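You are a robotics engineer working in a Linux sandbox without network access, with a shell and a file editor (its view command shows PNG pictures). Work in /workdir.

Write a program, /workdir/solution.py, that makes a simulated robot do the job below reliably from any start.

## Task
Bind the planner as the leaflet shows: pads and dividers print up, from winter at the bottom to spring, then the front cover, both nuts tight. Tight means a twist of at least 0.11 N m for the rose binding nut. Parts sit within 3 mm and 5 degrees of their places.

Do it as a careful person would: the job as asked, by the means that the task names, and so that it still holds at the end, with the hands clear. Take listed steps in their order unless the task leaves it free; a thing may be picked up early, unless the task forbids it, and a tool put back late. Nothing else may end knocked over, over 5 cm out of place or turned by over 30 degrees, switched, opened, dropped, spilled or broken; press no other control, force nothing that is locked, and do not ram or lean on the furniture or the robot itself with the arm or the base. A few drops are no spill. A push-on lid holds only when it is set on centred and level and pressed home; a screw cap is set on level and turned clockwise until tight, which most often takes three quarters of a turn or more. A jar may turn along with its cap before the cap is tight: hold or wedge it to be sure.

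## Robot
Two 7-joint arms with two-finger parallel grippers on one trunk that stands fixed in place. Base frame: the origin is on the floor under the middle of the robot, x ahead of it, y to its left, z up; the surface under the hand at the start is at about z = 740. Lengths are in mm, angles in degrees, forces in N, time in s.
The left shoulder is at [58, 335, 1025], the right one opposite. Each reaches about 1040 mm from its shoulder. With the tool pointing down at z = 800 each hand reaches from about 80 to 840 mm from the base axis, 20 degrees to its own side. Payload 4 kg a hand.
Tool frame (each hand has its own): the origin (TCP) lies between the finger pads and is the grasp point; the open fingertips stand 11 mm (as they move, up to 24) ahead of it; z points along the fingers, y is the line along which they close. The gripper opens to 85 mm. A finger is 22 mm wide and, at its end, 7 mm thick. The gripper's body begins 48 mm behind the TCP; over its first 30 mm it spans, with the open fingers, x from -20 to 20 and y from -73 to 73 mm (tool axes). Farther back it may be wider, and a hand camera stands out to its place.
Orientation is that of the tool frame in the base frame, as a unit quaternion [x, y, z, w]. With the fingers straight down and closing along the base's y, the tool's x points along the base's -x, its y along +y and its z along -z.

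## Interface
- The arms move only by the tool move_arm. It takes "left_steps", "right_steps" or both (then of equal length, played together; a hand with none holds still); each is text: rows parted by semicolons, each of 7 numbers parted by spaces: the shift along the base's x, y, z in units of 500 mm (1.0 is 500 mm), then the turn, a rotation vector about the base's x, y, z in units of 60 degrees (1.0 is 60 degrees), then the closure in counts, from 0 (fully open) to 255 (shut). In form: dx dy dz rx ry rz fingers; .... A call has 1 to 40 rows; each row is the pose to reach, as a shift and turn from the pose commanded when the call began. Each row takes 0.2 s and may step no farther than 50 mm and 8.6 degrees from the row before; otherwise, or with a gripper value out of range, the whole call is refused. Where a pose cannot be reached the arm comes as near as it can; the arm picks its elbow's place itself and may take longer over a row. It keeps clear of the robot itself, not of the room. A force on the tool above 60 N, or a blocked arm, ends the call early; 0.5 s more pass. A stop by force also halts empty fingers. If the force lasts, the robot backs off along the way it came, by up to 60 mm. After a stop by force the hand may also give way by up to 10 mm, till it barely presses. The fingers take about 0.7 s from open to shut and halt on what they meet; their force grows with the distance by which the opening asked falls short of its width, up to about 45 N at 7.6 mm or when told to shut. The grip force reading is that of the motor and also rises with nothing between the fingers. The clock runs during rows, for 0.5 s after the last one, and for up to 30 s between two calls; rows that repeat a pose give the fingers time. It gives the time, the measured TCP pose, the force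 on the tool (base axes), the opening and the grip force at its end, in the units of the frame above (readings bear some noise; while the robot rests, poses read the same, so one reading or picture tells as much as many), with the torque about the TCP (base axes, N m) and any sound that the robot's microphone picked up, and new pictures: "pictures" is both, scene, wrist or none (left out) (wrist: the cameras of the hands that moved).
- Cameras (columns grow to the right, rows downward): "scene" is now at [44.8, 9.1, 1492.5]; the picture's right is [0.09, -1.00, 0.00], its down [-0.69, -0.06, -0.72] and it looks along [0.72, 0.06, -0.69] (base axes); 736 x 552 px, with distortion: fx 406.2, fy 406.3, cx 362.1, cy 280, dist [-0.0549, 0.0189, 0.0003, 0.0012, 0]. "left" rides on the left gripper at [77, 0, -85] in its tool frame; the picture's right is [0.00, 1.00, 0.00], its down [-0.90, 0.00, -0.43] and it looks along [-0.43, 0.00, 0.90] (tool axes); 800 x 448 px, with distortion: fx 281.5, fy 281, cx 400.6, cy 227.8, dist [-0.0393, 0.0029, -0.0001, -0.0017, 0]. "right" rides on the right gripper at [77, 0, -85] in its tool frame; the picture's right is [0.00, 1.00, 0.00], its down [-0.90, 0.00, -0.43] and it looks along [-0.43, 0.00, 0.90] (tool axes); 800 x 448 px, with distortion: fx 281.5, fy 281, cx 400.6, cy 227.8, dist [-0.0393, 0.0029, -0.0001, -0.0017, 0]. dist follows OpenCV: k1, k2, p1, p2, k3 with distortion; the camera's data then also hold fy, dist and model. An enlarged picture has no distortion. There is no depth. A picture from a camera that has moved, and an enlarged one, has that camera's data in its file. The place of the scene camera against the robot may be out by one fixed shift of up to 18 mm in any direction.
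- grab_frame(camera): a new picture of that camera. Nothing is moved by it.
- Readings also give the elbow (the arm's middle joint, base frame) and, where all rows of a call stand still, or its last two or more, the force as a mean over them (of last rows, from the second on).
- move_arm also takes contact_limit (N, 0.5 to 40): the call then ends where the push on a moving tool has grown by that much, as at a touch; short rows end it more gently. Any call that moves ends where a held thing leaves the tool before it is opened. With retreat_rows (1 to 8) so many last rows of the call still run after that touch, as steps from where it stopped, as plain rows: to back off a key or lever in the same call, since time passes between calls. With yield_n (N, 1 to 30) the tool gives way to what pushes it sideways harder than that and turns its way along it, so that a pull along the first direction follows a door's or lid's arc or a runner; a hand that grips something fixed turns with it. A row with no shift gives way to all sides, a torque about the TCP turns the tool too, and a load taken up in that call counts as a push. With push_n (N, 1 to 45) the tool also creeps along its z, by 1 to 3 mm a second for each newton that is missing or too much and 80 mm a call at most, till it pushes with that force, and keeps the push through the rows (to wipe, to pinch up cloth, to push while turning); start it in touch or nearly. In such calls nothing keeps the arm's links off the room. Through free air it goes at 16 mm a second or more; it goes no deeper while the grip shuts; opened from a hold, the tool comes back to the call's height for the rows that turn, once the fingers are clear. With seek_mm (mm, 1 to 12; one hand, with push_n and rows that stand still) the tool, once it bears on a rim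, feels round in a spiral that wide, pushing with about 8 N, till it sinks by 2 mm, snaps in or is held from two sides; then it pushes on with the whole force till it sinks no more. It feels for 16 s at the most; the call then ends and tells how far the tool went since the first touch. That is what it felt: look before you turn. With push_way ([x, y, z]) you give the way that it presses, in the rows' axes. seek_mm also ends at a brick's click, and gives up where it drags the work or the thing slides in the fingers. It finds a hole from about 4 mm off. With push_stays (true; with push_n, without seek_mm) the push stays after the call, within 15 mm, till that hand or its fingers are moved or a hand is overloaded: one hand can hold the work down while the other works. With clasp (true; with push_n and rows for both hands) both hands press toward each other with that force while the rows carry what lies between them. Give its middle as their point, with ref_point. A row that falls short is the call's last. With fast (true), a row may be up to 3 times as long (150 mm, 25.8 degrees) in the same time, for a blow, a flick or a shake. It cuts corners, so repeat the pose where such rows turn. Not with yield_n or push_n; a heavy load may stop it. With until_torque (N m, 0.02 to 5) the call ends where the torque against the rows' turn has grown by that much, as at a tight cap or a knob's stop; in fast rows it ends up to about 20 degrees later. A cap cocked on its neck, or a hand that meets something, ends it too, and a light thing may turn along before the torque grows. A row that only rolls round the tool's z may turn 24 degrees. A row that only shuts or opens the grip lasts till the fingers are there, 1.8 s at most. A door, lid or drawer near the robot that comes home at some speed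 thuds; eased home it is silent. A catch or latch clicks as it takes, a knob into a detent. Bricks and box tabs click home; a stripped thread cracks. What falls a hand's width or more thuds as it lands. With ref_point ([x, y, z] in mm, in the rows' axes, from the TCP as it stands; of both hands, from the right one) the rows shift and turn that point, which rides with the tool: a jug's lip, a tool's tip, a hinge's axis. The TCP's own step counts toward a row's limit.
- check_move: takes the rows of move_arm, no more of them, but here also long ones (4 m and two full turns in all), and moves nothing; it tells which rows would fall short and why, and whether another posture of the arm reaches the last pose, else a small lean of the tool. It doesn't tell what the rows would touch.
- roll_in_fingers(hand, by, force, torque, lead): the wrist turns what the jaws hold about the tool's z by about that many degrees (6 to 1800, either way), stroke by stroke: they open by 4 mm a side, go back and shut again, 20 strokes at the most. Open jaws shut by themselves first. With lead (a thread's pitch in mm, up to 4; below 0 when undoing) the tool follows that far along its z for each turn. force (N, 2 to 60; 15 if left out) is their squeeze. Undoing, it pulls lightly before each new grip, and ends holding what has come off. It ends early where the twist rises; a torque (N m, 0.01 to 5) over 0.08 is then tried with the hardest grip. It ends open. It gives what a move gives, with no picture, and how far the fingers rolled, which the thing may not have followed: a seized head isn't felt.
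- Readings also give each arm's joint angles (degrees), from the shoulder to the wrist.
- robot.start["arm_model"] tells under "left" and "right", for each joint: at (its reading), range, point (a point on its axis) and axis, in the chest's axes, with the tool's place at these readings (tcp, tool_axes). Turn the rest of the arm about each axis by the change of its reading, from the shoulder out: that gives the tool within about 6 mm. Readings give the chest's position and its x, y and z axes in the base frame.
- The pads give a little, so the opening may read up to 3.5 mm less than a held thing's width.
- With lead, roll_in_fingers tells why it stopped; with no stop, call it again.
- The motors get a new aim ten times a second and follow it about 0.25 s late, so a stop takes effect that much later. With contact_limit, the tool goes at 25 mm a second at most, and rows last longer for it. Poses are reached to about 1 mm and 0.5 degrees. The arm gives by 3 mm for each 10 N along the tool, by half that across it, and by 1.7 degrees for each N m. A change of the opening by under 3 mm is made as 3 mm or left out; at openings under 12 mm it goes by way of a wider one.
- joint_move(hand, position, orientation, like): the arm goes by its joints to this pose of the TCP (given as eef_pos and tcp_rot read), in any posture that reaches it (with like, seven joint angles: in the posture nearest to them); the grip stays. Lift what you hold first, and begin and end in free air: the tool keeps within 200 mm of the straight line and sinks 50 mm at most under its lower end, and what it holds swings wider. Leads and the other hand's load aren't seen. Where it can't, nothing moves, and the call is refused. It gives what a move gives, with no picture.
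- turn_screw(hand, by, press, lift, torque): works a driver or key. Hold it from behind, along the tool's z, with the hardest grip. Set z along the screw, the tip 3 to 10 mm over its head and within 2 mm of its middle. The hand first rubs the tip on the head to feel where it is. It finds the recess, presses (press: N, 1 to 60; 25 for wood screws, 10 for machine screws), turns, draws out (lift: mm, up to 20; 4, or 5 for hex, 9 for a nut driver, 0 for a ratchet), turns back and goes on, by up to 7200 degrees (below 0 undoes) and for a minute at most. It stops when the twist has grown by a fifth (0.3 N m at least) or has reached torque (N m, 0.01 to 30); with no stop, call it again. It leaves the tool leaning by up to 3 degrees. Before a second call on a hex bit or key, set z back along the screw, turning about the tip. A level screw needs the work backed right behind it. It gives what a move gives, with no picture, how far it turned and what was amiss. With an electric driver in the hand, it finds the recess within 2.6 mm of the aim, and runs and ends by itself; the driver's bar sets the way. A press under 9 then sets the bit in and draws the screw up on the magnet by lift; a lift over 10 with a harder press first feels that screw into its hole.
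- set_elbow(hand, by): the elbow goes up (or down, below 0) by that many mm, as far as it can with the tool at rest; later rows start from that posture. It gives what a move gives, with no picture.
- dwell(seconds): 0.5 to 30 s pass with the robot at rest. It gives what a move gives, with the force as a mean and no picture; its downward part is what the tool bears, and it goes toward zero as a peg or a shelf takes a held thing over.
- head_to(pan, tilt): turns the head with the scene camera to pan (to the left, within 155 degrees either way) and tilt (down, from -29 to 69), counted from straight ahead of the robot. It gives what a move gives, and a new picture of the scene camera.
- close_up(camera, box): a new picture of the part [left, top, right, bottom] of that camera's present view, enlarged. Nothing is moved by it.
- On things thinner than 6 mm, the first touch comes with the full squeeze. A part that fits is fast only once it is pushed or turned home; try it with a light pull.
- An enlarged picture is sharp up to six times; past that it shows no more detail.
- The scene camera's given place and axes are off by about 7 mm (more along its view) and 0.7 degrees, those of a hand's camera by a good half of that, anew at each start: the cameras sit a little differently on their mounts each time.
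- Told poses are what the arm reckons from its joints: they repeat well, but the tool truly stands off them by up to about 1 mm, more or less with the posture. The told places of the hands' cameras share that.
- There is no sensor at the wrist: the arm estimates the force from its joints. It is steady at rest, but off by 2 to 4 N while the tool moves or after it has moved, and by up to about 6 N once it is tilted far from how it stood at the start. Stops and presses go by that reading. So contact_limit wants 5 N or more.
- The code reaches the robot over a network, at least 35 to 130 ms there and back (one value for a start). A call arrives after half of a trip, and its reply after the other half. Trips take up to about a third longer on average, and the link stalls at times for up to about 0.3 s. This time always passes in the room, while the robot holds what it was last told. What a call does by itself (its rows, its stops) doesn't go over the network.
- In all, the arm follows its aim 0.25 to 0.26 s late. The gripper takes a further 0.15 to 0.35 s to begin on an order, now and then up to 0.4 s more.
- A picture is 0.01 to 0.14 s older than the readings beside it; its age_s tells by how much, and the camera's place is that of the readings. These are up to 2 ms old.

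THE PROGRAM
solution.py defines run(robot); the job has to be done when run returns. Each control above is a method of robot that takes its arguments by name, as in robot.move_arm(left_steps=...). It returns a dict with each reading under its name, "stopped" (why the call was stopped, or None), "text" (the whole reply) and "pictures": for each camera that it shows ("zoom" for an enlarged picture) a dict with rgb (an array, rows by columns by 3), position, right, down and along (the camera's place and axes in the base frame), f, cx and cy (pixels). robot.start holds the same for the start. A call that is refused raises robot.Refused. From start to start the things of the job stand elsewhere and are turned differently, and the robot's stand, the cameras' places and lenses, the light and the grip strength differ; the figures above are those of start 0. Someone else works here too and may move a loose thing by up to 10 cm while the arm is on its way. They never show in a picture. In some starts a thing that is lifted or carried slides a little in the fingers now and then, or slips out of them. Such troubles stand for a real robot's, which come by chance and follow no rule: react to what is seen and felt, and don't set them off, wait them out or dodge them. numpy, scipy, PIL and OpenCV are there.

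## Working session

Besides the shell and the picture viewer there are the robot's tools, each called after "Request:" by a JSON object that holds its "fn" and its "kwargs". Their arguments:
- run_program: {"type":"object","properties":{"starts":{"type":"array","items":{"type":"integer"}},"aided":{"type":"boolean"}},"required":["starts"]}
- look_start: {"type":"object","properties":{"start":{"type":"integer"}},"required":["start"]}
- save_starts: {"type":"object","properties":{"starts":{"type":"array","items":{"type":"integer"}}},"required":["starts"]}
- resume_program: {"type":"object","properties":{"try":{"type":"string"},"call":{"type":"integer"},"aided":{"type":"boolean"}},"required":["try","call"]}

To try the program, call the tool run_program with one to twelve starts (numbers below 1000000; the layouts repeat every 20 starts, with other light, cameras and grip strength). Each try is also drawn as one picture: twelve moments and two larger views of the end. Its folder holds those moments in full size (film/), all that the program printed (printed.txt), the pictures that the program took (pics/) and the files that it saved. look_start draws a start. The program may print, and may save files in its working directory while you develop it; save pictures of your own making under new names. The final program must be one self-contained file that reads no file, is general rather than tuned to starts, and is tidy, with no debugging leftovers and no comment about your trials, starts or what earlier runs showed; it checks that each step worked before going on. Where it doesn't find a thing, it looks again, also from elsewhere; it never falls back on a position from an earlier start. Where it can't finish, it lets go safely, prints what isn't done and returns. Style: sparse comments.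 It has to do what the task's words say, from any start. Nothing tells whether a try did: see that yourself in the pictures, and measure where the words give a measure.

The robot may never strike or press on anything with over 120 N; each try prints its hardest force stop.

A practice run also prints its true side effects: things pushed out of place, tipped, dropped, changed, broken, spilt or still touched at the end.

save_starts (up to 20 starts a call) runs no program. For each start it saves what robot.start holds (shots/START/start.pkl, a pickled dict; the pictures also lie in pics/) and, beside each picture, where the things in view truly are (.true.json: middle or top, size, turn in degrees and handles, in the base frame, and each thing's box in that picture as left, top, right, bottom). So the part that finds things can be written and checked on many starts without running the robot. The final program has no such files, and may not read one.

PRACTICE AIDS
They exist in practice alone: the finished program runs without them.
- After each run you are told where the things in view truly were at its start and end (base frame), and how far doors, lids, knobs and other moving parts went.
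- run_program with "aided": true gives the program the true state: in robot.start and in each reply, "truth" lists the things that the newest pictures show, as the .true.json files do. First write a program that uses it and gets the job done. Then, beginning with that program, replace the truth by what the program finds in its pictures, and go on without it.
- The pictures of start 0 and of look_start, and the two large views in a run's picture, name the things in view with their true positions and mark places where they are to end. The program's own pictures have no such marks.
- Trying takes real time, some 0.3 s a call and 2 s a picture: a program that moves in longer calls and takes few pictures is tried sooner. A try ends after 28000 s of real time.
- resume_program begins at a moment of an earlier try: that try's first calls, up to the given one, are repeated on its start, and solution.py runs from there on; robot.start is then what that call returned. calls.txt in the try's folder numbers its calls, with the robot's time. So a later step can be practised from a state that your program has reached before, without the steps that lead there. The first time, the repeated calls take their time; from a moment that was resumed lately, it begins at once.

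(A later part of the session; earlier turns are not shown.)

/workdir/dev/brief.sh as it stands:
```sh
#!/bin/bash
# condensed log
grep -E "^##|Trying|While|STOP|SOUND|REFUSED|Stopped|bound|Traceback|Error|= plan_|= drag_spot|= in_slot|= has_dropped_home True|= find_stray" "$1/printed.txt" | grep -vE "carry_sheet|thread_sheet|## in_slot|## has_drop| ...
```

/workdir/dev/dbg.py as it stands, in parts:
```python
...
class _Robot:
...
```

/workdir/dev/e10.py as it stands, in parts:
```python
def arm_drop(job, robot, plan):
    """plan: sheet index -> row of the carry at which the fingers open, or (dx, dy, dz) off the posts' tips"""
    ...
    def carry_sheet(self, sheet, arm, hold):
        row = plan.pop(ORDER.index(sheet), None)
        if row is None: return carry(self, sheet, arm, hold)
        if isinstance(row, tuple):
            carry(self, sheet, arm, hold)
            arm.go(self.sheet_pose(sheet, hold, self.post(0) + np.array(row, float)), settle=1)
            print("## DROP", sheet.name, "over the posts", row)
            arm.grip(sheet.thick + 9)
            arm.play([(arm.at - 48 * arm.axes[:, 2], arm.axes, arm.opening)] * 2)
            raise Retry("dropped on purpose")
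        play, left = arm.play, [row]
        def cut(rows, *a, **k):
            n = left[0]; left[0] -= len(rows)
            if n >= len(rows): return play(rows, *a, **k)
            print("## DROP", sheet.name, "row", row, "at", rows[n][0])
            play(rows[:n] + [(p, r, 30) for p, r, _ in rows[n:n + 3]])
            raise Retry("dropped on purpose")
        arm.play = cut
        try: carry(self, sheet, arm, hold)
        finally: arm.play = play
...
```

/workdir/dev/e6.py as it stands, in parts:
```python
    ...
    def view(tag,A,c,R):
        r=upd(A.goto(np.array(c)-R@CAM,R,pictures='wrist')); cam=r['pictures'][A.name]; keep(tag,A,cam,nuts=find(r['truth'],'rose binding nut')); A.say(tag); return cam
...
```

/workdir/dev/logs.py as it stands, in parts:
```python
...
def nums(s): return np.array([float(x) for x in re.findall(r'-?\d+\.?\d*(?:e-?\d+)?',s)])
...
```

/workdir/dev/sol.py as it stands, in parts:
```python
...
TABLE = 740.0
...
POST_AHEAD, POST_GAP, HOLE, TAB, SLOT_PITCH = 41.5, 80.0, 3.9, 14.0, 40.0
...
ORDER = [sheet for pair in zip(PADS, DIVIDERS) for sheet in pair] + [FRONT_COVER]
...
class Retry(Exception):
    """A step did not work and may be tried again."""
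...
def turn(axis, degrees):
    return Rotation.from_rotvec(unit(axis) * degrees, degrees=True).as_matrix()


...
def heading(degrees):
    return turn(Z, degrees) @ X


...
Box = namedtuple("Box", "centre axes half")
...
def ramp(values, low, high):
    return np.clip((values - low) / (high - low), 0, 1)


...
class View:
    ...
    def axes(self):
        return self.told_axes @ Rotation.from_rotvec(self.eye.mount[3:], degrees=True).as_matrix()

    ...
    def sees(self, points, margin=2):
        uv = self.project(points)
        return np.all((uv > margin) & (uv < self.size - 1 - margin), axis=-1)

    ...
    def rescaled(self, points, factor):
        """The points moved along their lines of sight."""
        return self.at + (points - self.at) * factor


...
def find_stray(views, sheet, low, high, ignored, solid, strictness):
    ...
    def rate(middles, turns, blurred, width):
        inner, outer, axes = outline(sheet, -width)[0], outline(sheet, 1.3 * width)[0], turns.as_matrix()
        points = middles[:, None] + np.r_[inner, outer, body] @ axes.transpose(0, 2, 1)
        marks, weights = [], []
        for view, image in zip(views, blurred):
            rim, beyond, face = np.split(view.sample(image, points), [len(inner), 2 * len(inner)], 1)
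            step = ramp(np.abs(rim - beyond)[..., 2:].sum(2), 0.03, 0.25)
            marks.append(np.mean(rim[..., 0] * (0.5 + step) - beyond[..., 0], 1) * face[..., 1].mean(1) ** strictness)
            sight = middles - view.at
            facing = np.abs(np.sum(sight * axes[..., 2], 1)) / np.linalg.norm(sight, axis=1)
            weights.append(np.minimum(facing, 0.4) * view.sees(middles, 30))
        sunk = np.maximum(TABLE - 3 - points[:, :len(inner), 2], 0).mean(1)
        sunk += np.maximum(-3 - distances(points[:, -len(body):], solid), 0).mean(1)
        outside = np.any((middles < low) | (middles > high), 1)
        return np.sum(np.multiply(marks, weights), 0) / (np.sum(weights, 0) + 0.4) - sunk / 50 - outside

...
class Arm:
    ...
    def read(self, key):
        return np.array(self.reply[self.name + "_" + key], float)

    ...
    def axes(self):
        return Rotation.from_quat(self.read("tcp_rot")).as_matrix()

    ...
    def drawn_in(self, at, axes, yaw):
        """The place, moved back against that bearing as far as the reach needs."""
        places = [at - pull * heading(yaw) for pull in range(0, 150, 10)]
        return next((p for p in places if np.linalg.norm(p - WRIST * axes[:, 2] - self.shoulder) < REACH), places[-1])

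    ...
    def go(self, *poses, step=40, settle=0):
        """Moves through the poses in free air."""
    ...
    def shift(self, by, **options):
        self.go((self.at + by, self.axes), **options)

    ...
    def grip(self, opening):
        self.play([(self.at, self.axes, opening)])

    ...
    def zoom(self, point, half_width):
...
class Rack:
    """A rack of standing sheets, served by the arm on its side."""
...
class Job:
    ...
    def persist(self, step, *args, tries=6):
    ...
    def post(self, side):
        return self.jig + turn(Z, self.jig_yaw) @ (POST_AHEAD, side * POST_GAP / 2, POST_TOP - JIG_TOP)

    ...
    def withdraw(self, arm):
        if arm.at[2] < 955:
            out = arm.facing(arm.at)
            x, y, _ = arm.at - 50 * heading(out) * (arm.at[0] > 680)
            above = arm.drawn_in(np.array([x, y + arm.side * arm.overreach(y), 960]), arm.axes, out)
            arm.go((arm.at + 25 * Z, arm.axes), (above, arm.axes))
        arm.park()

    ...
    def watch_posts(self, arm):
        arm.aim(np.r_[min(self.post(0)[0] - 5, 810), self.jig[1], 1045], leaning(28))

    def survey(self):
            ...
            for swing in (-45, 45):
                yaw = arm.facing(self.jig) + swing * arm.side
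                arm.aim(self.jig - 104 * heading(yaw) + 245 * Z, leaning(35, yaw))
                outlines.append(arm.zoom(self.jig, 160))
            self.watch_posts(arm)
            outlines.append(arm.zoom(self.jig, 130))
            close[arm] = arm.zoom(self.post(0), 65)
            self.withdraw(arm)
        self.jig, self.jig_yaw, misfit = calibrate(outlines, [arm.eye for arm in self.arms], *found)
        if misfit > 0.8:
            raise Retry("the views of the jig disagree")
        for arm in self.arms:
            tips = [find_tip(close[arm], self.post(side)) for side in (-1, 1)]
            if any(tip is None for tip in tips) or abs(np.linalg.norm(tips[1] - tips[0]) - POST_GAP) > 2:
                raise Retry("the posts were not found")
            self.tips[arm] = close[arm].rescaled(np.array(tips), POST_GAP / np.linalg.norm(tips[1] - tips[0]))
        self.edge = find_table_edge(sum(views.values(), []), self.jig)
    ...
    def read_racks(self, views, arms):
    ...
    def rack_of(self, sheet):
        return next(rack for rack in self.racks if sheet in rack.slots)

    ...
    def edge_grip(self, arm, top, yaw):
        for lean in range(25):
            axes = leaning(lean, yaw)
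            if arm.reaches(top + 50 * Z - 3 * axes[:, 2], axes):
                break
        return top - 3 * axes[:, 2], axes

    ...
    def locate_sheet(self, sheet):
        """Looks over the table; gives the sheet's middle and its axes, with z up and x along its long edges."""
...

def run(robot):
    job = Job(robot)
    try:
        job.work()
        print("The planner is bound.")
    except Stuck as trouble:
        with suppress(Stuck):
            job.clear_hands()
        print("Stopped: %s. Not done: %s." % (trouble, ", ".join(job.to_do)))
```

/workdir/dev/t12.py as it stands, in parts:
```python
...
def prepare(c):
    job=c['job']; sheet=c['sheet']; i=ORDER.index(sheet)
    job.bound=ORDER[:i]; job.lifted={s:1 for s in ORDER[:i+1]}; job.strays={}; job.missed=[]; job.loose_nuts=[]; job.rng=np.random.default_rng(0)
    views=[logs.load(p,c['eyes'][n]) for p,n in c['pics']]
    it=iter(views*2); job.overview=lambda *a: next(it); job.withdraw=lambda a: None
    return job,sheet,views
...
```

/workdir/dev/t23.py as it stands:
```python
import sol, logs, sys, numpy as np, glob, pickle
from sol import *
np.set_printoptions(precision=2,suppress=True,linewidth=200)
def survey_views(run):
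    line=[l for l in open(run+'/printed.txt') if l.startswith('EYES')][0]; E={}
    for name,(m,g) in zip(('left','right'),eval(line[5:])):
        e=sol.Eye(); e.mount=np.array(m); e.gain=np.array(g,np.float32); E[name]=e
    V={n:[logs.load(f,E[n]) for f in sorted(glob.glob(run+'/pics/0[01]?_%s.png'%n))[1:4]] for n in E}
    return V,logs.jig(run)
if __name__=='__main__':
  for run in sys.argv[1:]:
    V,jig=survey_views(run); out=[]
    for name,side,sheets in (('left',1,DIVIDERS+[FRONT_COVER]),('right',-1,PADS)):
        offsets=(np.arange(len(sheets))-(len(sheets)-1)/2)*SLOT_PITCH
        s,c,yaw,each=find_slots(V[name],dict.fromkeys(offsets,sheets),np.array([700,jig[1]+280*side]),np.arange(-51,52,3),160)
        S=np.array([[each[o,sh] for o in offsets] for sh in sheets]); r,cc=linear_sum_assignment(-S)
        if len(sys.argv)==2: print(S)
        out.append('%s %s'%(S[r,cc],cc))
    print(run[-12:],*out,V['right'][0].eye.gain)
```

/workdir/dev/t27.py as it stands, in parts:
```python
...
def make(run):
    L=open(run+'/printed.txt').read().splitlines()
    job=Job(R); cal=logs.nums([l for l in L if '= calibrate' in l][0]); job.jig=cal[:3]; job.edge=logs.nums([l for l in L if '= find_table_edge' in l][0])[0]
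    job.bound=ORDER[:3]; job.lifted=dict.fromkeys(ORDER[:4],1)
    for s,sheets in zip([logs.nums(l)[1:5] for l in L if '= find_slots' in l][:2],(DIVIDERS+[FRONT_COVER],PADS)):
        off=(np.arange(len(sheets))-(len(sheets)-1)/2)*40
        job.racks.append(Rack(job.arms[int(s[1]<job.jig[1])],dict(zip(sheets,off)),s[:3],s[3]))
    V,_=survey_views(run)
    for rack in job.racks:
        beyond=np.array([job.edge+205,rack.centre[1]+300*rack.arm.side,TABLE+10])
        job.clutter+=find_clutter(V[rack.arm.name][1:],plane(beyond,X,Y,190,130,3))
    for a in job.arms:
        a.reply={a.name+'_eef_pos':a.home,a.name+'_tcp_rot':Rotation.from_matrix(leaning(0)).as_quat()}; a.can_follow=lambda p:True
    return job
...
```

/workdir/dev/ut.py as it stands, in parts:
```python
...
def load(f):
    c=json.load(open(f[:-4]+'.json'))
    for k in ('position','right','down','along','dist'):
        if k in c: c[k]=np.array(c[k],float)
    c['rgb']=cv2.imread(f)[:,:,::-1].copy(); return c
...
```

```bash
cd /workdir/dev; cat > mkresume2.py <<'EOF'
import sys
from t27 import *
run,count,upto=sys.argv[1],int(sys.argv[2]),int(sys.argv[3])
job=make(run); V,_=survey_views(run)
L=open(run+'/printed.txt').read().splitlines()
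eyes=[l for l in L if l.startswith('EYES')][-1][5:]
racks=job.read_racks({a:V[a.name] for a in job.arms},job.arms)
cal=logs.nums([l for l in L if '= calibrate' in l][-1])
print(f'''

def run(robot):
    robot.start["pictures"] = {{n: robot.grab_frame(camera=n)["pictures"][n] for n in ("left", "right")}}
    robot = _Robot(robot)
    job = Job(robot)
    for arm, (m, g) in zip(job.arms, {eyes}):
        arm.eye.mount, arm.eye.gain = np.array(m), np.array(g, np.float32)
    job.jig, job.jig_yaw, job.edge = np.array({cal[:3].tolist()}), {cal[3]}, {job.edge}
    job.bound, job.lifted = ORDER[:{count}], dict.fromkeys(ORDER[:{count+1}], 1)
    job.clutter = [Box(*map(np.array, b)) for b in {[[p.tolist() for p in b] for b in job.clutter]}]
    for arm, (slots, c, yaw) in zip(job.arms, {[({ORDER.index(s):float(o) for s,o in r.slots.items()},r.centre.tolist(),float(r.yaw)) for r in racks]}):
        job.racks.append(Rack(arm, {{ORDER[k]: o for k, o in slots.items()}}, np.array(c), yaw))
    for arm in job.arms:
        job.watch_posts(arm); v = arm.zoom(job.post(0), 65); job.withdraw(arm)
        tips = np.array({[logs.nums(l).tolist() for l in L if '= find_tip' in l][:4]}).reshape(2, 2, 3)[job.arms.index(arm)]
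        job.tips[arm] = v.rescaled(tips, POST_GAP / np.linalg.norm(tips[1] - tips[0]))
    arm_drop(job, robot, {{}})
    try:
        while len(job.bound) < {upto}:
            job.persist(job.bind, ORDER[len(job.bound)], tries=3)
        print("## ALL DONE")
    except Stuck as e:
        print("Stopped:", e)
    finally: print(" " * 2500)
''')
EOF
(cat sol.py dbg.py e10.py; python3 mkresume2.py ../runs/037_start53 5 6) > ../solution.py; python3 -c "import ast;ast.parse(open('../solution.py').read())"; tail -22 ../solution.py | cut -c1-160
```

```text
    robot = _Robot(robot)
    job = Job(robot)
    for arm, (m, g) in zip(job.arms, [([2.874, 0.413, -5.826, 0.003, -0.165, 0.081], [0.9629999995231628, 0.9929999709129333, 1.0440000295639038]), ([0.673, -0.
        arm.eye.mount, arm.eye.gain = np.array(m), np.array(g, np.float32)
    job.jig, job.jig_yaw, job.edge = np.array([764.73, -28.41, 778.0]), 0.01, 525.73
    job.bound, job.lifted = ORDER[:5], dict.fromkeys(ORDER[:6], 1)
    job.clutter = [Box(*map(np.array, b)) for b in [[[624.23, 652.38, 740.0], [[1.0, 0.0, 0.0], [0.0, 1.0, 0.0], [0.0, 0.0, 1.0]], [60.5, 50.0, 40.0]], [[607.73
    for arm, (slots, c, yaw) in zip(job.arms, [({1: 40.0, 3: -80.0, 5: 80.0, 7: -40.0, 8: 0.0}, [731.2993776455013, 292.3864331652204, 861.0], -24.0), ({0: -20.
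        job.racks.append(Rack(arm, {ORDER[k]: o for k, o in slots.items()}, np.array(c), yaw))
    for arm in job.arms:
        job.watch_posts(arm); v = arm.zoom(job.post(0), 65); job.withdraw(arm)
        tips = np.array([[805.54, -68.41, 817.0], [805.63, 11.39, 817.0], [805.64, -68.21, 817.0], [805.53, 11.49, 817.0]]).reshape(2, 2, 3)[job.arms.index(arm)
        job.tips[arm] = v.rescaled(tips, POST_GAP / np.linalg.norm(tips[1] - tips[0]))
    arm_drop(job, robot, {})
    try:
        while len(job.bound) < 6:
            job.persist(job.bind, ORDER[len(job.bound)], tries=3)
        print("## ALL DONE")
    except Stuck as e:
        print("Stopped:", e)
    finally: print(" " * 2500)
```

Request:
{"fn": "resume_program", "kwargs": {"try": "037_start53", "call": 159, "aided": true}}

```text
start 53: the program ran to its end; ended at 662 s after 188 calls; force stops 0; side effects: none; picture: runs/038_start53/film.png
truly, at the start (base frame, mm): blue page pad middle [729.0, -277.0, 800.0], turned 29.0 degrees; blue tab divider middle [751.0, 326.0, 807.0], turned 155.0 degrees; orange page pad middle [691.0, -207.0, 800.0], turned 29.0 degrees; orange tab divider middle [701.0, 217.0, 807.0], turned 155.0 degrees; yellow page pad middle [749.0, -312.0, 800.0], turned 29.0 degrees; yellow tab divider middle [768.0, 362.0, 807.0], turned 155.0 degrees; green page pad middle [710.0, -242.0, 800.0], turned 29.0 degrees; green tab divider middle [718.0, 253.0, 807.0], turned 155.0 degrees; planner front cover middle [735.0, 290.0, 804.0], turned 155.0 degrees; rose binding nut middle [660.0, -43.0, 746.0], turned 157.0 degrees; rose binding nut middle [619.0, 31.0, 746.0], turned 117.0 degrees; pad rack middle [720.0, -260.0, 771.0], turned -61.0 degrees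; planner back cover middle [765.0, -30.0, 796.0], turned -90.0 degrees
truly, at the end (base frame, mm): blue page pad middle [764.0, -30.0, 780.0], turned -90.0 degrees; blue tab divider middle [757.0, -30.0, 784.0], turned -90.0 degrees; orange page pad middle [764.0, -30.0, 787.0], turned -90.0 degrees; orange tab divider middle [758.0, -30.0, 791.0], turned -90.0 degrees; yellow page pad middle [764.0, -30.0, 794.0], turned -90.0 degrees; yellow tab divider middle [757.0, -30.0, 798.0], turned -90.0 degrees; green page pad middle [710.0, -242.0, 800.0], turned 29.0 degrees; green tab divider middle [716.0, 250.0, 807.0], turned 157.0 degrees; planner front cover middle [732.0, 287.0, 804.0], turned 157.0 degrees; rose binding nut middle [660.0, -43.0, 746.0], turned 157.0 degrees; rose binding nut middle [619.0, 31.0, 746.0], turned 117.0 degrees; pad rack middle [719.0, -260.0, 771.0], turned -61.0 degrees; tab rack middle [732.0, 287.0, 771.0], turned -113.0 degrees; teal earbud case middle [605.0, 560.0, 752.0], turned -20.0 degrees; planner back cover middle [765.0, -30.0, 796.0], turned -90.0 degrees; orange battery case middle [700.0, 570.0, 750.0], turned -10.0 degrees
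```

```bash
cd /workdir; dev/brief.sh runs/038_start53 230
```

```text
## bind (summer divider)
 = in_slot False
 = find_stray (0.33, [797.29 446.31 739.89], [[-0.93 -0.37 0.02] [ 0.37 -0.93 -0. ] [ 0.02 0. 1. ]])
 = find_stray (0.34, [797.04 445.84 738.84], [[-0.93 -0.37 0. ] [ 0.37 -0.93 0.01] [-0. 0.01 1. ]])
 = find_stray (0.69, [797.2 446.3 738.59], [[-0.93 -0.37 0. ] [ 0.37 -0.93 0.01] [-0. 0.01 1. ]])
## located t=372 [797.2 446.3 741. ] tilt 0 yaw 158 nuts [([659.5, -40.5, 740. ]), ([619. , 31.5, 740. ])] TRUTH [([798.0, 450.0, 741.0], 158.0, 0), ([660.0, -43.0, 746.0], 157.0, 0), ([619.0, 31.0, 746.0], 117.0, 0)]
 = plan_drag ([-115.91 31.06 0. ], 21.50)
 = drag_spot [809.2 446.3 741. ]
 = find_stray (0.24, [701.79 473.51 739.18], [[-0.98 -0.21 0.01] [ 0.21 -0.98 0.01] [ 0. 0.01 1. ]])
 = find_stray (0.37, [701.54 474.17 738.31], [[ 0.98 0.2 -0. ] [-0.2 0.98 0.01] [ 0. -0.01 1. ]])
## located t=452 [701.54 474.17 741. ] tilt 0 yaw 168 nuts [([659.5, -40.5, 740. ]), ([619. , 31.5, 740. ])] TRUTH [([702.0, 477.0, 741.0], 169.0, 0), ([660.0, -43.0, 746.0], 157.0, 0), ([619.0, 31.0, 746.0], 117.0, 0)]
 = plan_drag ([-159.81 0. 0. ], 11.69)
 = drag_spot [713.54 474.17 741. ]
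 = find_stray (0.29, [553.29 474.65 738.88], [[-1. 0.03 0. ] [-0.03 -1. 0. ] [ 0. 0. 1. ]])
 = find_stray (0.43, [552.87 473.99 739.61], [[-1. 0.03 0. ] [-0.03 -1. 0.01] [ 0. 0.01 1. ]])
## located t=532 [552.87 473.99 741. ] tilt 0 yaw 1 nuts [([659.5, -40.5, 740. ]), ([619. , 31.5, 740. ])] TRUTH [([554.0, 478.0, 741.0], -179.0, 0), ([660.0, -43.0, 746.0], 157.0, 0), ([619.0, 31.0, 746.0], 117.0, 0)]
 = plan_face_grip right at [480.97 430.13 741. ] z [0.69 0.72 0. ] y [ 0. 0. -1.] open 34 dip 0
## hand_over (summer divider, right, ([51.56 1.3 51.74], [[-0.7 0.71 0. ] [ 0. 0. -1. ] [-0.71 -0.7 0. ]]))
## ALL DONE
```

View /workdir/runs/038_start53/film.png

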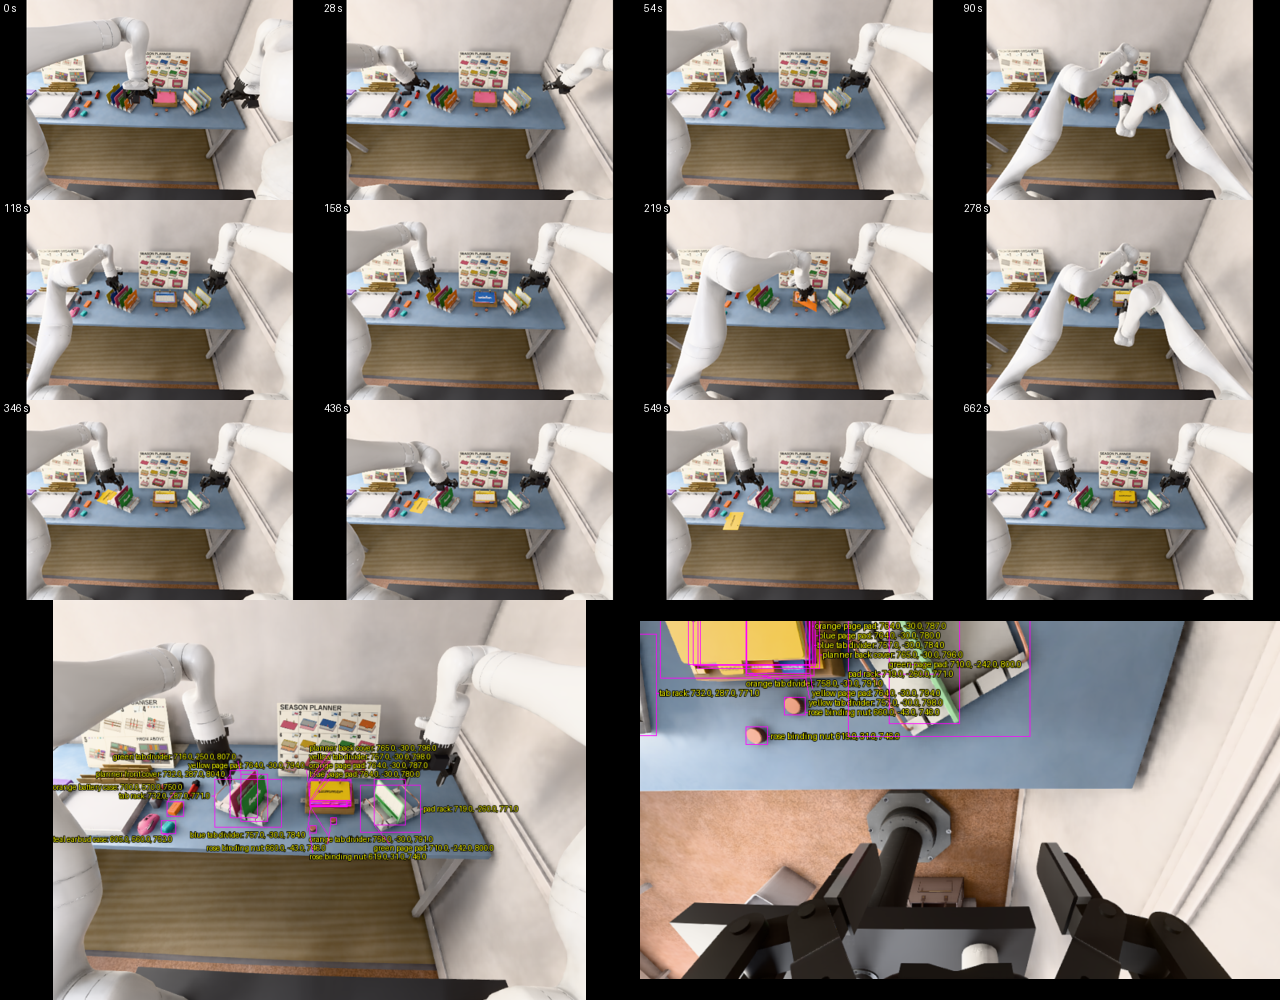

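```bash
cd /workdir/dev; cp sol.py sol_v10.py; python3 - <<'EOF'
t=open('sol.py').read()
a='''            facing = np.abs(np.sum(sight * axes[..., 2], 1)) / np.linalg.norm(sight, axis=1)
            weights.append(np.minimum(facing, 0.4) * view.sees(middles, 30))'''
b='''            facing = np.abs(np.sum(sight * axes[..., 2], 1)) / np.linalg.norm(sight, axis=1)
            weights.append(np.minimum(facing, 0.4) * view.sees(middles, 30) * ramp(np.abs(sight[:, 1]), 650, 350))'''
assert a in t; open('sol_w.py','w').write(t.replace(a,b))
EOF
cat > t29.py <<'EOF'
import sys, importlib
sol=sys.modules['sol']=importlib.import_module(sys.argv[1])
from t12 import *
C=pickle.load(open('c20.pkl','rb')); fs=sol.find_stray; S=[]
def f(*a):
    r=fs(*a); S.append(round(float(r[0]),2)); return r
sol.find_stray=f
for k,c in enumerate(C):
    job,sheet,views=prepare(c); job.clutter=[]; S.clear()
    try: m,ax=job.locate_sheet(sheet); err=np.linalg.norm(m-c['truth'][0]) if c['truth'] else -1
    except Stuck: err=-2
    print(k,sheet.name.replace(' ','_'),'%.0f'%err,str(S).replace(' ',''),flush=True)
EOF
export OMP_NUM_THREADS=1; (python3 t29.py sol_v10 > /tmp/r10.txt 2>&1 &) ; timeout 560 python3 t29.py sol_w > /tmp/rw.txt 2>&1; wc -l /tmp/r10.txt /tmp/rw.txt
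```

```text
  68 /tmp/r10.txt
  68 /tmp/rw.txt
 136 total
```

```bash
cd /workdir/dev; export OMP_NUM_THREADS=1; timeout 560 python3 t29.py sol_v9 > /tmp/r9.txt 2>&1; paste <(cat /tmp/r9.txt) <(cut -d' ' -f3- /tmp/r10.txt) <(cut -d' ' -f3- /tmp/rw.txt) | awk '$3>9||$5>9||$7>9||$3<0||$5<0||$7<0||length($4)>7||length($6)>7||length($8)>7' | column -t
```

```text
bash: column: command not found
```

```bash
paste <(cat /tmp/r9.txt) <(cut -d' ' -f3- /tmp/r10.txt) <(cut -d' ' -f3- /tmp/rw.txt) | awk '$3>9||$5>9||$7>9||$3<0||$5<0||$7<0||length($4)>7||length($6)>7||length($8)>7'
```

```text
10 autumn_pad 172 [0.72]	172 [0.72]	172 [0.72]
20 winter_divider -1 [0.22,0.17,0.29]	-1 [0.23,0.17,0.3]	-1 [0.22,0.17,0.3]
33 autumn_pad 167 [0.85]	167 [0.86]	167 [0.86]
35 autumn_divider 11 [0.69]	11 [0.7]	11 [0.72]
46 autumn_pad 171 [0.72]	171 [0.72]	171 [0.72]
49 summer_divider 10 [0.8]	10 [0.81]	10 [0.8]
51 summer_pad 152 [0.92]	152 [0.92]	152 [0.92]
63 spring_pad 260 [0.89]	259 [0.89]	259 [0.88]
```

```bash
cd /workdir/dev; cp sol_w.py sol.py; cp sol.py sol_v10.py; cat > e19.py <<'EOF'


_arm_drop = arm_drop
def arm_drop(job, robot, plan):
    _arm_drop(job, robot, {})
    carry, todo = Job.carry_sheet, set(plan)
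    def carry_sheet(self, sheet, arm, hold):
        if ORDER.index(sheet) not in todo: return carry(self, sheet, arm, hold)
        todo.remove(ORDER.index(sheet))
        rack = self.rack_of(sheet); out = arm.side * heading(rack.yaw + 90)
        foot = np.r_[rack.centre[:2], TABLE + 5] + (rack.half_length + 12) * out + plan[ORDER.index(sheet)] * heading(rack.yaw)
        at, axes = self.edge_grip(arm, foot + sheet.depth * Z, rack.yaw)
        lean = turn(np.cross(Z, out), 8)
        at, axes = foot + lean @ (at - foot), lean @ axes
        arm.go((arm.drawn_in(at + 140 * Z, axes, rack.yaw), axes), (at, axes), step=25)
        print("## DROP", sheet.name, foot)
        arm.grip(30); arm.shift(45 * Z, step=10)
        raise Retry("dropped on purpose")
    Job.carry_sheet = carry_sheet
EOF
(cat sol.py dbg.py e10.py e19.py; echo 'SEED, COUNT, PLAN, LIMIT = 2, 2, {0: 0, 1: 0}, 1100') > ../solution.py
```

```text
(no output)
```

Request:
{"fn": "run_program", "kwargs": {"starts": [22,25,29,36], "aided": true}}

```text
start 22: the program ran to its end; ended at 908 s after 536 calls; force stops 0; side effects: none; picture: runs/039_start22/film.png
truly, at the start (base frame, mm): blue page pad middle [709.0, -256.0, 800.0], turned -5.0 degrees; blue tab divider middle [766.0, 350.0, 807.0], turned 173.0 degrees; orange page pad middle [716.0, -176.0, 800.0], turned -5.0 degrees; orange tab divider middle [752.0, 231.0, 807.0], turned 173.0 degrees; yellow page pad middle [705.0, -295.0, 800.0], turned -5.0 degrees; yellow tab divider middle [771.0, 389.0, 807.0], turned 173.0 degrees; green page pad middle [712.0, -216.0, 800.0], turned -5.0 degrees; green tab divider middle [757.0, 270.0, 807.0], turned 173.0 degrees; planner front cover middle [762.0, 310.0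, 804.0], turned 173.0 degrees; rose binding nut middle [595.0, 23.0, 746.0], turned -95.0 degrees; rose binding nut middle [600.0, -111.0, 746.0], turned -110.0 degrees; teal earbud case middle [605.0, 610.0, 752.0], turned -20.0 degrees; pink travel mouse middle [620.0, 695.0, 755.0], turned -4.0 degrees; orange battery case middle [700.0, 620.0, 750.0], turned -10.0 degrees; pad rack middle [710.0, -236.0, 771.0], turned -95.0 degrees; grey action camera middle [732.0, 704.0, 761.0], turned 5.0 degrees
truly, at the end (base frame, mm): blue page pad middle [764.0, 20.0, 780.0], turned -90.0 degrees; blue tab divider middle [757.0, 20.0, 784.0], turned -90.0 degrees; orange page pad middle [716.0, -176.0, 800.0], turned -5.0 degrees; orange tab divider middle [752.0, 231.0, 807.0], turned 173.0 degrees; yellow page pad middle [705.0, -295.0, 800.0], turned -5.0 degrees; yellow tab divider middle [771.0, 389.0, 807.0], turned 173.0 degrees; green page pad middle [712.0, -216.0, 800.0], turned -5.0 degrees; green tab divider middle [757.0, 270.0, 807.0], turned 173.0 degrees; planner front cover middle [762.0, 310.0, 804.0], turned 173.0 degrees; rose binding nut middle [595.0, 23.0, 746.0], turned -95.0 degrees; rose binding nut middle [600.0, -111.0, 746.0], turned -110.0 degrees; pad rack middle [710.0, -236.0, 771.0], turned -95.0 degrees; tab rack middle [762.0, 310.0, 771.0], turned -97.0 degrees; planner back cover middle [765.0, 20.0, 796.0], turned -90.0 degrees; teal earbud case middle [605.0, 610.0, 752.0], turned -20.0 degrees; orange battery case middle [700.0, 620.0, 750.0], turned -10.0 degrees

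start 25: the program ran to its end; ended at 1167 s after 575 calls; force stops 0; side effects: plan winter tab on the floor; picture: runs/039_start25/film.png
truly, at the start (base frame, mm): blue page pad middle [689.0, -224.0, 800.0], turned 36.0 degrees; blue tab divider middle [732.0, 311.0, 807.0], turned 180.0 degrees; orange page pad middle [642.0, -159.0, 800.0], turned 36.0 degrees; orange tab divider middle [732.0, 191.0, 807.0], turned 180.0 degrees; yellow page pad middle [712.0, -256.0, 800.0], turned 36.0 degrees; yellow tab divider middle [732.0, 351.0, 807.0], turned 180.0 degrees; green page pad middle [665.0, -191.0, 800.0], turned 36.0 degrees; green tab divider middle [732.0, 231.0, 807.0], turned 180.0 degrees; planner front cover middle [732.0, 271.0, 804.0], turned 180.0 degrees; rose binding nut middle [566.0, 74.0, 746.0], turned -126.0 degrees; rose binding nut middle [588.0, 6.0, 746.0], turned 36.0 degrees; planner back cover middle [765.0, 20.0, 796.0], turned -90.0 degrees; tab rack middle [732.0, 271.0, 771.0], turned -90.0 degrees; pad rack middle [677.0, -207.0, 771.0], turned -54.0 degrees
truly, at the end (base frame, mm):

start 29: the program ran to its end; ended at 694 s after 379 calls; force stops 0; side effects: plan winter tab is still touched; picture: runs/039_start29/film.png
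truly, at the start (base frame, mm): blue page pad middle [691.0, -202.0, 800.0], turned 1.0 degrees; blue tab divider middle [714.0, 414.0, 807.0], turned 153.0 degrees; orange page pad middle [690.0, -122.0, 800.0], turned 1.0 degrees; orange tab divider middle [659.0, 308.0, 807.0], turned 153.0 degrees; yellow page pad middle [692.0, -242.0, 800.0], turned 1.0 degrees; yellow tab divider middle [732.0, 450.0, 807.0], turned 153.0 degrees; green page pad middle [690.0, -162.0, 800.0], turned 1.0 degrees; green tab divider middle [677.0, 343.0, 807.0], turned 153.0 degrees; planner front cover middle [696.0, 379.0, 804.0], turned 153.0 degrees; rose binding nut middle [622.0, 117.0, 746.0], turned -119.0 degrees; rose binding nut middle [617.0, 13.0, 746.0], turned 133.0 degrees; pad rack middle [691.0, -182.0, 771.0], turned -89.0 degrees; teal earbud case middle [605.0, 660.0, 752.0], turned -20.0 degrees
truly, at the end (base frame, mm): blue page pad middle [764.0, 70.0, 780.0], turned -90.0 degrees; blue tab divider middle [588.0, -281.0, 931.0], turned 0.0 degrees; orange page pad middle [690.0, -122.0, 800.0], turned 1.0 degrees; orange tab divider middle [658.0, 301.0, 807.0], turned 155.0 degrees; yellow page pad middle [692.0, -242.0, 800.0], turned 1.0 degrees; yellow tab divider middle [726.0, 446.0, 807.0], turned 155.0 degrees; green page pad middle [690.0, -162.0, 800.0], turned 1.0 degrees; green tab divider middle [675.0, 337.0, 807.0], turned 155.0 degrees; planner front cover middle [692.0, 373.0, 804.0], turned 155.0 degrees; rose binding nut middle [622.0, 117.0, 746.0], turned -119.0 degrees; rose binding nut middle [617.0, 13.0, 746.0], turned 133.0 degrees; tab rack middle [692.0, 373.0, 771.0], turned -115.0 degrees; pad rack middle [691.0,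 -182.0, 771.0], turned -89.0 degrees; planner back cover middle [765.0, 70.0, 796.0], turned -90.0 degrees; planner leaflet middle [956.0, 83.0, 873.0], turned -91.0 degrees

start 36: the program ran to its end; ended at 732 s after 403 calls; force stops 1, the hardest at 60 N; side effects: none; picture: runs/039_start36/film.png
truly, at the start (base frame, mm): blue page pad middle [744.0, -366.0, 800.0], turned -27.0 degrees; blue tab divider middle [730.0, 252.0, 807.0], turned 153.0 degrees; orange page pad middle [780.0, -295.0, 800.0], turned -27.0 degrees; orange tab divider middle [675.0, 146.0, 807.0], turned 153.0 degrees; yellow page pad middle [726.0, -402.0, 800.0], turned -27.0 degrees; yellow tab divider middle [748.0, 288.0, 807.0], turned 153.0 degrees; green page pad middle [762.0, -331.0, 800.0], turned -27.0 degrees; green tab divider middle [693.0, 181.0, 807.0], turned 153.0 degrees; planner front cover middle [712.0, 217.0, 804.0], turned 153.0 degrees; rose binding nut middle [658.0, -64.0, 746.0], turned -10.0 degrees; rose binding nut middle [622.0, -19.0, 746.0], turned 96.0 degrees; teal earbud case middle [605.0, 510.0, 752.0], turned -20.0 degrees; pink travel mouse middle [620.0, 595.0, 755.0], turned -4.0 degrees; orange battery case middle [700.0, 520.0, 750.0], turned -10.0 degrees; grey action camera middle [732.0, 604.0, 761.0], turned 5.0 degrees; pad rack middle [753.0, -348.0, 771.0], turned -117.0 degrees
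truly, at the end (base frame, mm): blue page pad middle [764.0, -81.0, 780.0], turned -90.0 degrees; blue tab divider middle [757.0, -80.0, 784.0], turned -90.0 degrees; orange page pad middle [780.0, -295.0, 800.0], turned -27.0 degrees; orange tab divider middle [675.0, 144.0, 807.0], turned 153.0 degrees; yellow page pad middle [726.0, -402.0, 800.0], turned -27.0 degrees; yellow tab divider middle [747.0, 287.0, 807.0], turned 153.0 degrees; green page pad middle [762.0, -331.0, 800.0], turned -27.0 degrees; green tab divider middle [693.0, 180.0, 807.0], turned 153.0 degrees; planner front cover middle [711.0, 216.0, 804.0], turned 153.0 degrees; rose binding nut middle [658.0, -64.0, 746.0], turned -10.0 degrees; rose binding nut middle [622.0, -19.0, 746.0], turned 96.0 degrees; tab rack middle [711.0, 216.0, 771.0], turned -117.0 degrees; pad rack middle [753.0, -348.0, 771.0], turned -117.0 degrees; teal earbud case middle [605.0, 510.0, 752.0], turned -20.0 degrees; planner back cover middle [765.0, -80.0, 796.0], turned -90.0 degrees; orange battery case middle [700.0, 520.0, 750.0], turned -10.0 degrees
```

```bash
cd /workdir; for s in 25 29 36; do echo == $s; dev/brief.sh runs/039_start$s 400 | grep -v "in_slot" | sed -E 's/nuts \[.*TRUTH/T/; s/(find_stray \([0-9.]+).*/\1/' | cut -c1-170 | awk '/find_stray/{printf "%s ", $3; next}{print}'; done
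```

```text
== 25
## survey ()
## bind (winter pad)
## DROP winter pad [ 737.05 -287.39 745. ]
Trying again: dropped on purpose
## bind (winter pad)
(0.43 ## located t=110 [ 770.25 -337.55 742.5 ] tilt 0 yaw 36 T [([771.0, -339.0, 742.0], 36.0, 0), ([566.0, 74.0, 746.0], -126.0, 0), ([588.0, 6.0, 746.0], 36.0, 0)]
 = plan_drag ([-103.92 -60. 0. ], -0.00)
 = drag_spot [ 782.25 -337.55 742.5 ]
(0.69 ## located t=159 [ 669.36 -397.45 742.5 ] tilt 0 yaw 40 T [([670.0, -397.0, 742.0], 41.0, 0), ([566.0, 74.0, 746.0], -126.0, 0), ([588.0, 6.0, 746.0], 36.0, 0)]
 = plan_drag ([-128.07 0. 0. ], -0.00)
 = drag_spot [ 681.36 -397.45 742.5 ]
(0.46 ## located t=210 [ 542.27 -395.79 742.5 ] tilt 0 yaw 22 T [([543.0, -397.0, 742.0], 22.0, 0), ([566.0, 74.0, 746.0], -126.0, 0), ([588.0, 6.0, 746.0], 36.0, 0)]
 = plan_face_grip left at [ 466.07 -366.24 742.5 ] z [ 0.37 -0.93 0. ] y [ 0. 0. -1.] open 34 dip 0
## hand_over (winter pad, left, ([-59.95 0.1 13.35], [[-1. 0.01 0. ] [-0. 0.01 -1. ] [-0.01 -1. -0.01]]))
Trying again: the left hand did not arrive (out of reach)
## bind (winter pad)
(0.70 ## located t=325 [615.23 94.27 749.93] tilt 10 yaw 68 T [([615.0, 93.0, 751.0], 68.0, 9), ([566.0, 74.0, 746.0], -126.0, 0), ([586.0, 3.0, 746.0], 38.0, 0)]
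 = plan_drag ([ -0. -70. 0.], -0.00)
 = drag_spot [639.28 89.03 745.56]
(0.69 ## located t=377 [617.52 25.63 742.5 ] tilt 0 yaw 68 T [([617.0, 25.0, 742.0], 68.0, 0), ([565.0, 78.0, 746.0], -153.0, 0), ([573.0, -50.0, 746.0], 23.0, 0)]
 = plan_drag ([ -0. -45. 0.], -0.00)
 = drag_spot [629.52 25.63 742.5 ]
(0.75 ## located t=425 [617.84 -18.16 742.5 ] tilt 0 yaw 72 T [([617.0, -19.0, 742.0], 72.0, 0), ([565.0, 78.0, 746.0], -153.0, 0), ([561.0, -92.0, 746.0], 17.0, 0)]
 = plan_drag ([ 0. 45. 0.], -0.00)
 = drag_spot [629.84 -18.16 742.5 ]
(0.69 ## located t=471 [618.75 28.07 742.5 ] tilt 0 yaw 72 T [([618.0, 27.0, 742.0], 72.0, 0), ([565.0, 78.0, 746.0], -153.0, 0), ([561.0, -92.0, 746.0], 17.0, 0)]
 = plan_drag ([ -0. -45. 0.], -0.00)
 = drag_spot [630.75 28.07 742.5 ]
(0.79 ## located t=517 [621.02 -15.26 742.5 ] tilt 0 yaw 78 T [([621.0, -16.0, 742.0], 79.0, 0), ([565.0, 78.0, 746.0], -153.0, 0), ([561.0, -93.0, 746.0], 17.0, 0)]
 = plan_drag ([ 0. 45. 0.], -0.00)
 = drag_spot [633.02 -15.26 742.5 ]
(0.74 ## located t=564 [622.62 27.51 742.5 ] tilt 0 yaw 82 T [([622.0, 27.0, 742.0], 82.0, 0), ([565.0, 78.0, 746.0], -153.0, 0), ([561.0, -93.0, 746.0], 17.0, 0)]
 = plan_drag ([ 0. 70. 0.], -28.00)
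 = drag_spot [634.62 27.51 742.5 ]
(0.66 ## located t=612 [621.15 86.26 742.5 ] tilt 0 yaw 67 T [([621.0, 85.0, 742.0], 67.0, 0), ([552.0, 85.0, 746.0], -145.0, 0), ([561.0, -93.0, 746.0], 17.0, 0)]
 = plan_drag ([-18.12 -67.61 0. ], -0.00)
 = drag_spot [633.15 86.26 742.5 ]
(0.74 ## located t=659 [603.79 20.04 742.5 ] tilt 0 yaw 68 T [([604.0, 19.0, 742.0], 69.0, 0), ([552.0, 85.0, 746.0], -145.0, 0), ([561.0, -93.0, 746.0], 17.0, 0)]
 = plan_drag ([ -0. -70. 0.], -0.00)
 = drag_spot [615.79 20.04 742.5 ]
(0.81 ## located t=708 [605.61 -47.59 742.5 ] tilt 0 yaw 67 T [([605.0, -49.0, 742.0], 67.0, 0), ([552.0, 85.0, 746.0], -145.0, 0), ([552.0, -120.0, 746.0], 18.0, 0)]
 = plan_drag ([-64.32 37.13 0. ], -0.00)
 = drag_spot [617.61 -47.59 742.5 ]
(0.73 ## located t=755 [542.05 -12.89 742.5 ] tilt 0 yaw 73 T [([542.0, -14.0, 742.0], 73.0, 0), ([552.0, 85.0, 746.0], -145.0, 0), ([552.0, -120.0, 746.0], 18.0, 0)]
 = plan_face_grip right at [479.48 -72.54 742.5 ] z [0.63 0.77 0. ] y [ 0. 0. -1.] open 34 dip 0
## hand_over (winter pad, right, ([-27.82 -0.59 70.14], [[-0.37 -0.93 -0.01] [-0. 0.01 -1. ] [ 0.93 -0.37 -0.01]]))
## bind (winter divider)
## DROP winter divider [733. 391.12 745. ]
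Trying again: dropped on purpose
## bind (winter divider)
(0.13 (0.21 (0.36 ## located t=964 [733.94 451.68 741. ] tilt 0 yaw 179 T [([733.0, 458.0, 741.0], 180.0, 0), ([552.0, 85.0, 746.0], -145.0, 0), ([552.0, -120.0, 746.0], 18.0, 0)]
 = plan_drag ([-192.65 0. 0. ], -0.00)
 = drag_spot [745.94 451.68 741. ]
(0.05 (0.08 (0.13 ## located t=1049 [574.56 451.81 811.5 ] tilt 49 yaw 99 T [([542.0, 459.0, 741.0], -180.0, 0), ([552.0, 85.0, 746.0], -145.0, 0), ([552.0, -120.0, 746.0], 18.0, 0)]
 = plan_drag ([67.18 67.18 0. ], 0.00)
 = drag_spot [571.71 435.52 830.25]
(0.07 (0.08 (0.13 ## located t=1131 [580.12 489.32 741. ] tilt 0 yaw 90 T [([558.0, 473.0, 741.0], -180.0, 0), ([552.0, 85.0, 746.0], -145.0, 0), ([552.0, -120.0, 746.0], 18.0, 0)]
 = plan_drag ([ -38.83 -144.91 0. ], -0.00)
 = drag_spot [592.12 489.32 741. ]
 SOUND heard: thud
Stopped: test time is up
== 29
## survey ()
## bind (winter pad)
## DROP winter pad [ 695.39 -281.77 745. ]
Trying again: dropped on purpose
## bind (winter pad)
(0.62 ## located t=105 [ 694.6 -345.28 742.5 ] tilt 0 yaw 1 T [([694.0, -344.0, 742.0], 1.0, 0), ([622.0, 117.0, 746.0], -119.0, 0), ([617.0, 13.0, 746.0], 133.0, 0)]
 = plan_drag ([-152.34 0. 0. ], -0.00)
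 = drag_spot [ 706.6 -345.28 742.5 ]
(0.56 ## located t=160 [ 542.1 -344. 742.5] tilt 0 yaw 0 T [([543.0, -344.0, 742.0], 1.0, 0), ([622.0, 117.0, 746.0], -119.0, 0), ([617.0, 13.0, 746.0], 133.0, 0)]
 = plan_face_grip left at [ 481.84 -291.24 742.5 ] z [ 0.38 -0.93 0. ] y [ 0. 0. -1.] open 34 dip 0
## hand_over (winter pad, left, ([-51.46 0.49 34.04], [[-0.93 -0.37 -0. ] [ 0. -0.01 -1. ] [ 0.37 -0.93 0.01]]))
## bind (winter divider)
## DROP winter divider [752.39 483.98 745. ]
Trying again: dropped on purpose
## bind (winter divider)
(0.17 (0.27 (0.47 ## located t=364 [784.73 530.29 741. ] tilt 0 yaw 161 T [([785.0, 536.0, 741.0], 161.0, 0), ([622.0, 117.0, 746.0], -119.0, 0), ([617.0, 13.0, 746.0], 133.0, 0)]
 = plan_drag ([-115.91 31.06 0. ], 19.43)
 = drag_spot [796.73 530.29 741. ]
(0.05 (0.18 (0.36 ## located t=443 [696.37 552.67 741. ] tilt 0 yaw 169 T [([695.0, 559.0, 741.0], 169.0, 0), ([622.0, 117.0, 746.0], -119.0, 0), ([617.0, 13.0, 746.0], 133.0, 0)]
 = plan_drag ([-67.61 18.12 0. ], 11.44)
 = drag_spot [708.37 552.67 741. ]
(0.09 (0.14 (0.37 ## located t=521 [634.83 562.67 741. ] tilt 0 yaw 178 T [([633.0, 568.0, 741.0], 178.0, 0), ([622.0, 117.0, 746.0], -119.0, 0), ([617.0, 13.0, 746.0], 133.0, 0)]
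 = plan_drag ([-92.57 -53.44 0. ], -0.00)
 = drag_spot [646.83 562.67 741. ]
(0.14 (0.14 (0.39 ## located t=602 [547.7 513.87 741. ] tilt 0 yaw 7 T [([545.0, 519.0, 741.0], -172.0, 0), ([622.0, 117.0, 746.0], -119.0, 0), ([617.0, 13.0, 746.0], 133.0, 0)]
 = plan_face_grip right at [494.49 456.27 741. ] z [0.61 0.79 0. ] y [0. 0. 1.] open 34 dip 0
Trying again: the right hand did not arrive (out of reach)
While clearing the hands: the right hand did not arrive (out of reach)
REFUSED joint_move it found no way there; nothing moved
REFUSED joint_move it found no way there; nothing moved
While clearing the hands: the right hand did not arrive (out of reach)
REFUSED joint_move it found no way there; nothing moved
REFUSED joint_move it found no way there; nothing moved
REFUSED joint_move it found no way there; nothing moved
REFUSED joint_move it found no way there; nothing moved
Stopped: the right hand does not come clear
== 36
## survey ()
## bind (winter pad)
## DROP winter pad [ 707.69 -437.84 745. ]
Trying again: dropped on purpose
## bind (winter pad)
(0.68 ## located t=107 [ 678.26 -492.37 742.5 ] tilt 0 yaw 153 T [([679.0, -492.0, 742.0], -27.0, 0), ([658.0, -64.0, 746.0], -10.0, 0), ([622.0, -19.0, 746.0], 96.0, 0)]
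 = plan_drag ([-137.61 79.45 0. ], -0.00)
 = drag_spot [ 690.26 -492.37 742.5 ]
(0.62 ## located t=163 [ 540.77 -412.28 742.5 ] tilt 0 yaw 153 T [([542.0, -413.0, 742.0], -27.0, 0), ([658.0, -64.0, 746.0], -10.0, 0), ([622.0, -19.0, 746.0], 96.0, 0)]
 = plan_face_grip left at [ 482.78 -359.48 742.5 ] z [ 0.66 -0.75 0. ] y [0. 0. 1.] open 34 dip 0
## hand_over (winter pad, left, ([48.11 -0.04 61.96], [[ 0.38 0.93 0. ] [ 0. -0. 1. ] [ 0.93 -0.38 -0. ]]))
## bind (winter divider)
## DROP winter divider [765.97 324.21 745. ]
Trying again: dropped on purpose
## bind (winter divider)
(0.24 (0.33 (0.61 ## located t=359 [798.09 373.83 741. ] tilt 0 yaw 153 T [([801.0, 379.0, 741.0], 153.0, 0), ([658.0, -64.0, 746.0], -10.0, 0), ([622.0, -19.0, 746.0], 96.0, 0)]
 = plan_drag ([-91.76 24.59 0. ], 27.42)
 = drag_spot [810.09 373.83 741. ]
(0.31 (0.44 ## located t=438 [713.12 396.81 741. ] tilt 0 yaw 174 T [([713.0, 402.0, 741.0], 174.0, 0), ([658.0, -64.0, 746.0], -10.0, 0), ([622.0, -19.0, 746.0], 96.0, 0)]
 = plan_drag ([-172.47 0. 0. ], 6.44)
 = drag_spot [725.12 396.81 741. ]
243 t=458.5 move l p[699.9 397.1 766. ] e391 q[-9 61 -6 58 6 61 -4] F[ 1. 0. -0.4] w25.5 g0 STOP stopped in row 13 (left hand): the force on the tool passed its limit at 
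(0.33 (0.46 ## located t=509 [691.99 397.58 741. ] tilt 0 yaw 176 T [([692.0, 403.0, 741.0], 176.0, 0), ([658.0, -64.0, 746.0], -10.0, 0), ([622.0, -19.0, 746.0], 96.0, 0)]
 = plan_drag ([-151.34 0. 0. ], 4.47)
 = drag_spot [703.99 397.58 741. ]
(0.26 (0.23 (0.28 ## located t=588 [550.81 396.39 742.13] tilt 5 yaw 178 T [([548.0, 403.0, 741.0], -178.0, 0), ([658.0, -64.0, 746.0], -10.0, 0), ([622.0, -19.0, 746.0], 96.0, 0)]
 = plan_face_grip right at [488.65 346.01 738.58] z [0.42 0.91 0. ] y [-0.08 0.03 1. ] open 34 dip 0
## hand_over (winter divider, right, ([-51.37 -0.49 33.47], [[ 0.92 -0.38 -0. ] [ 0. 0.01 1. ] [-0.38 -0.92 0.01]]))
## ALL DONE
```

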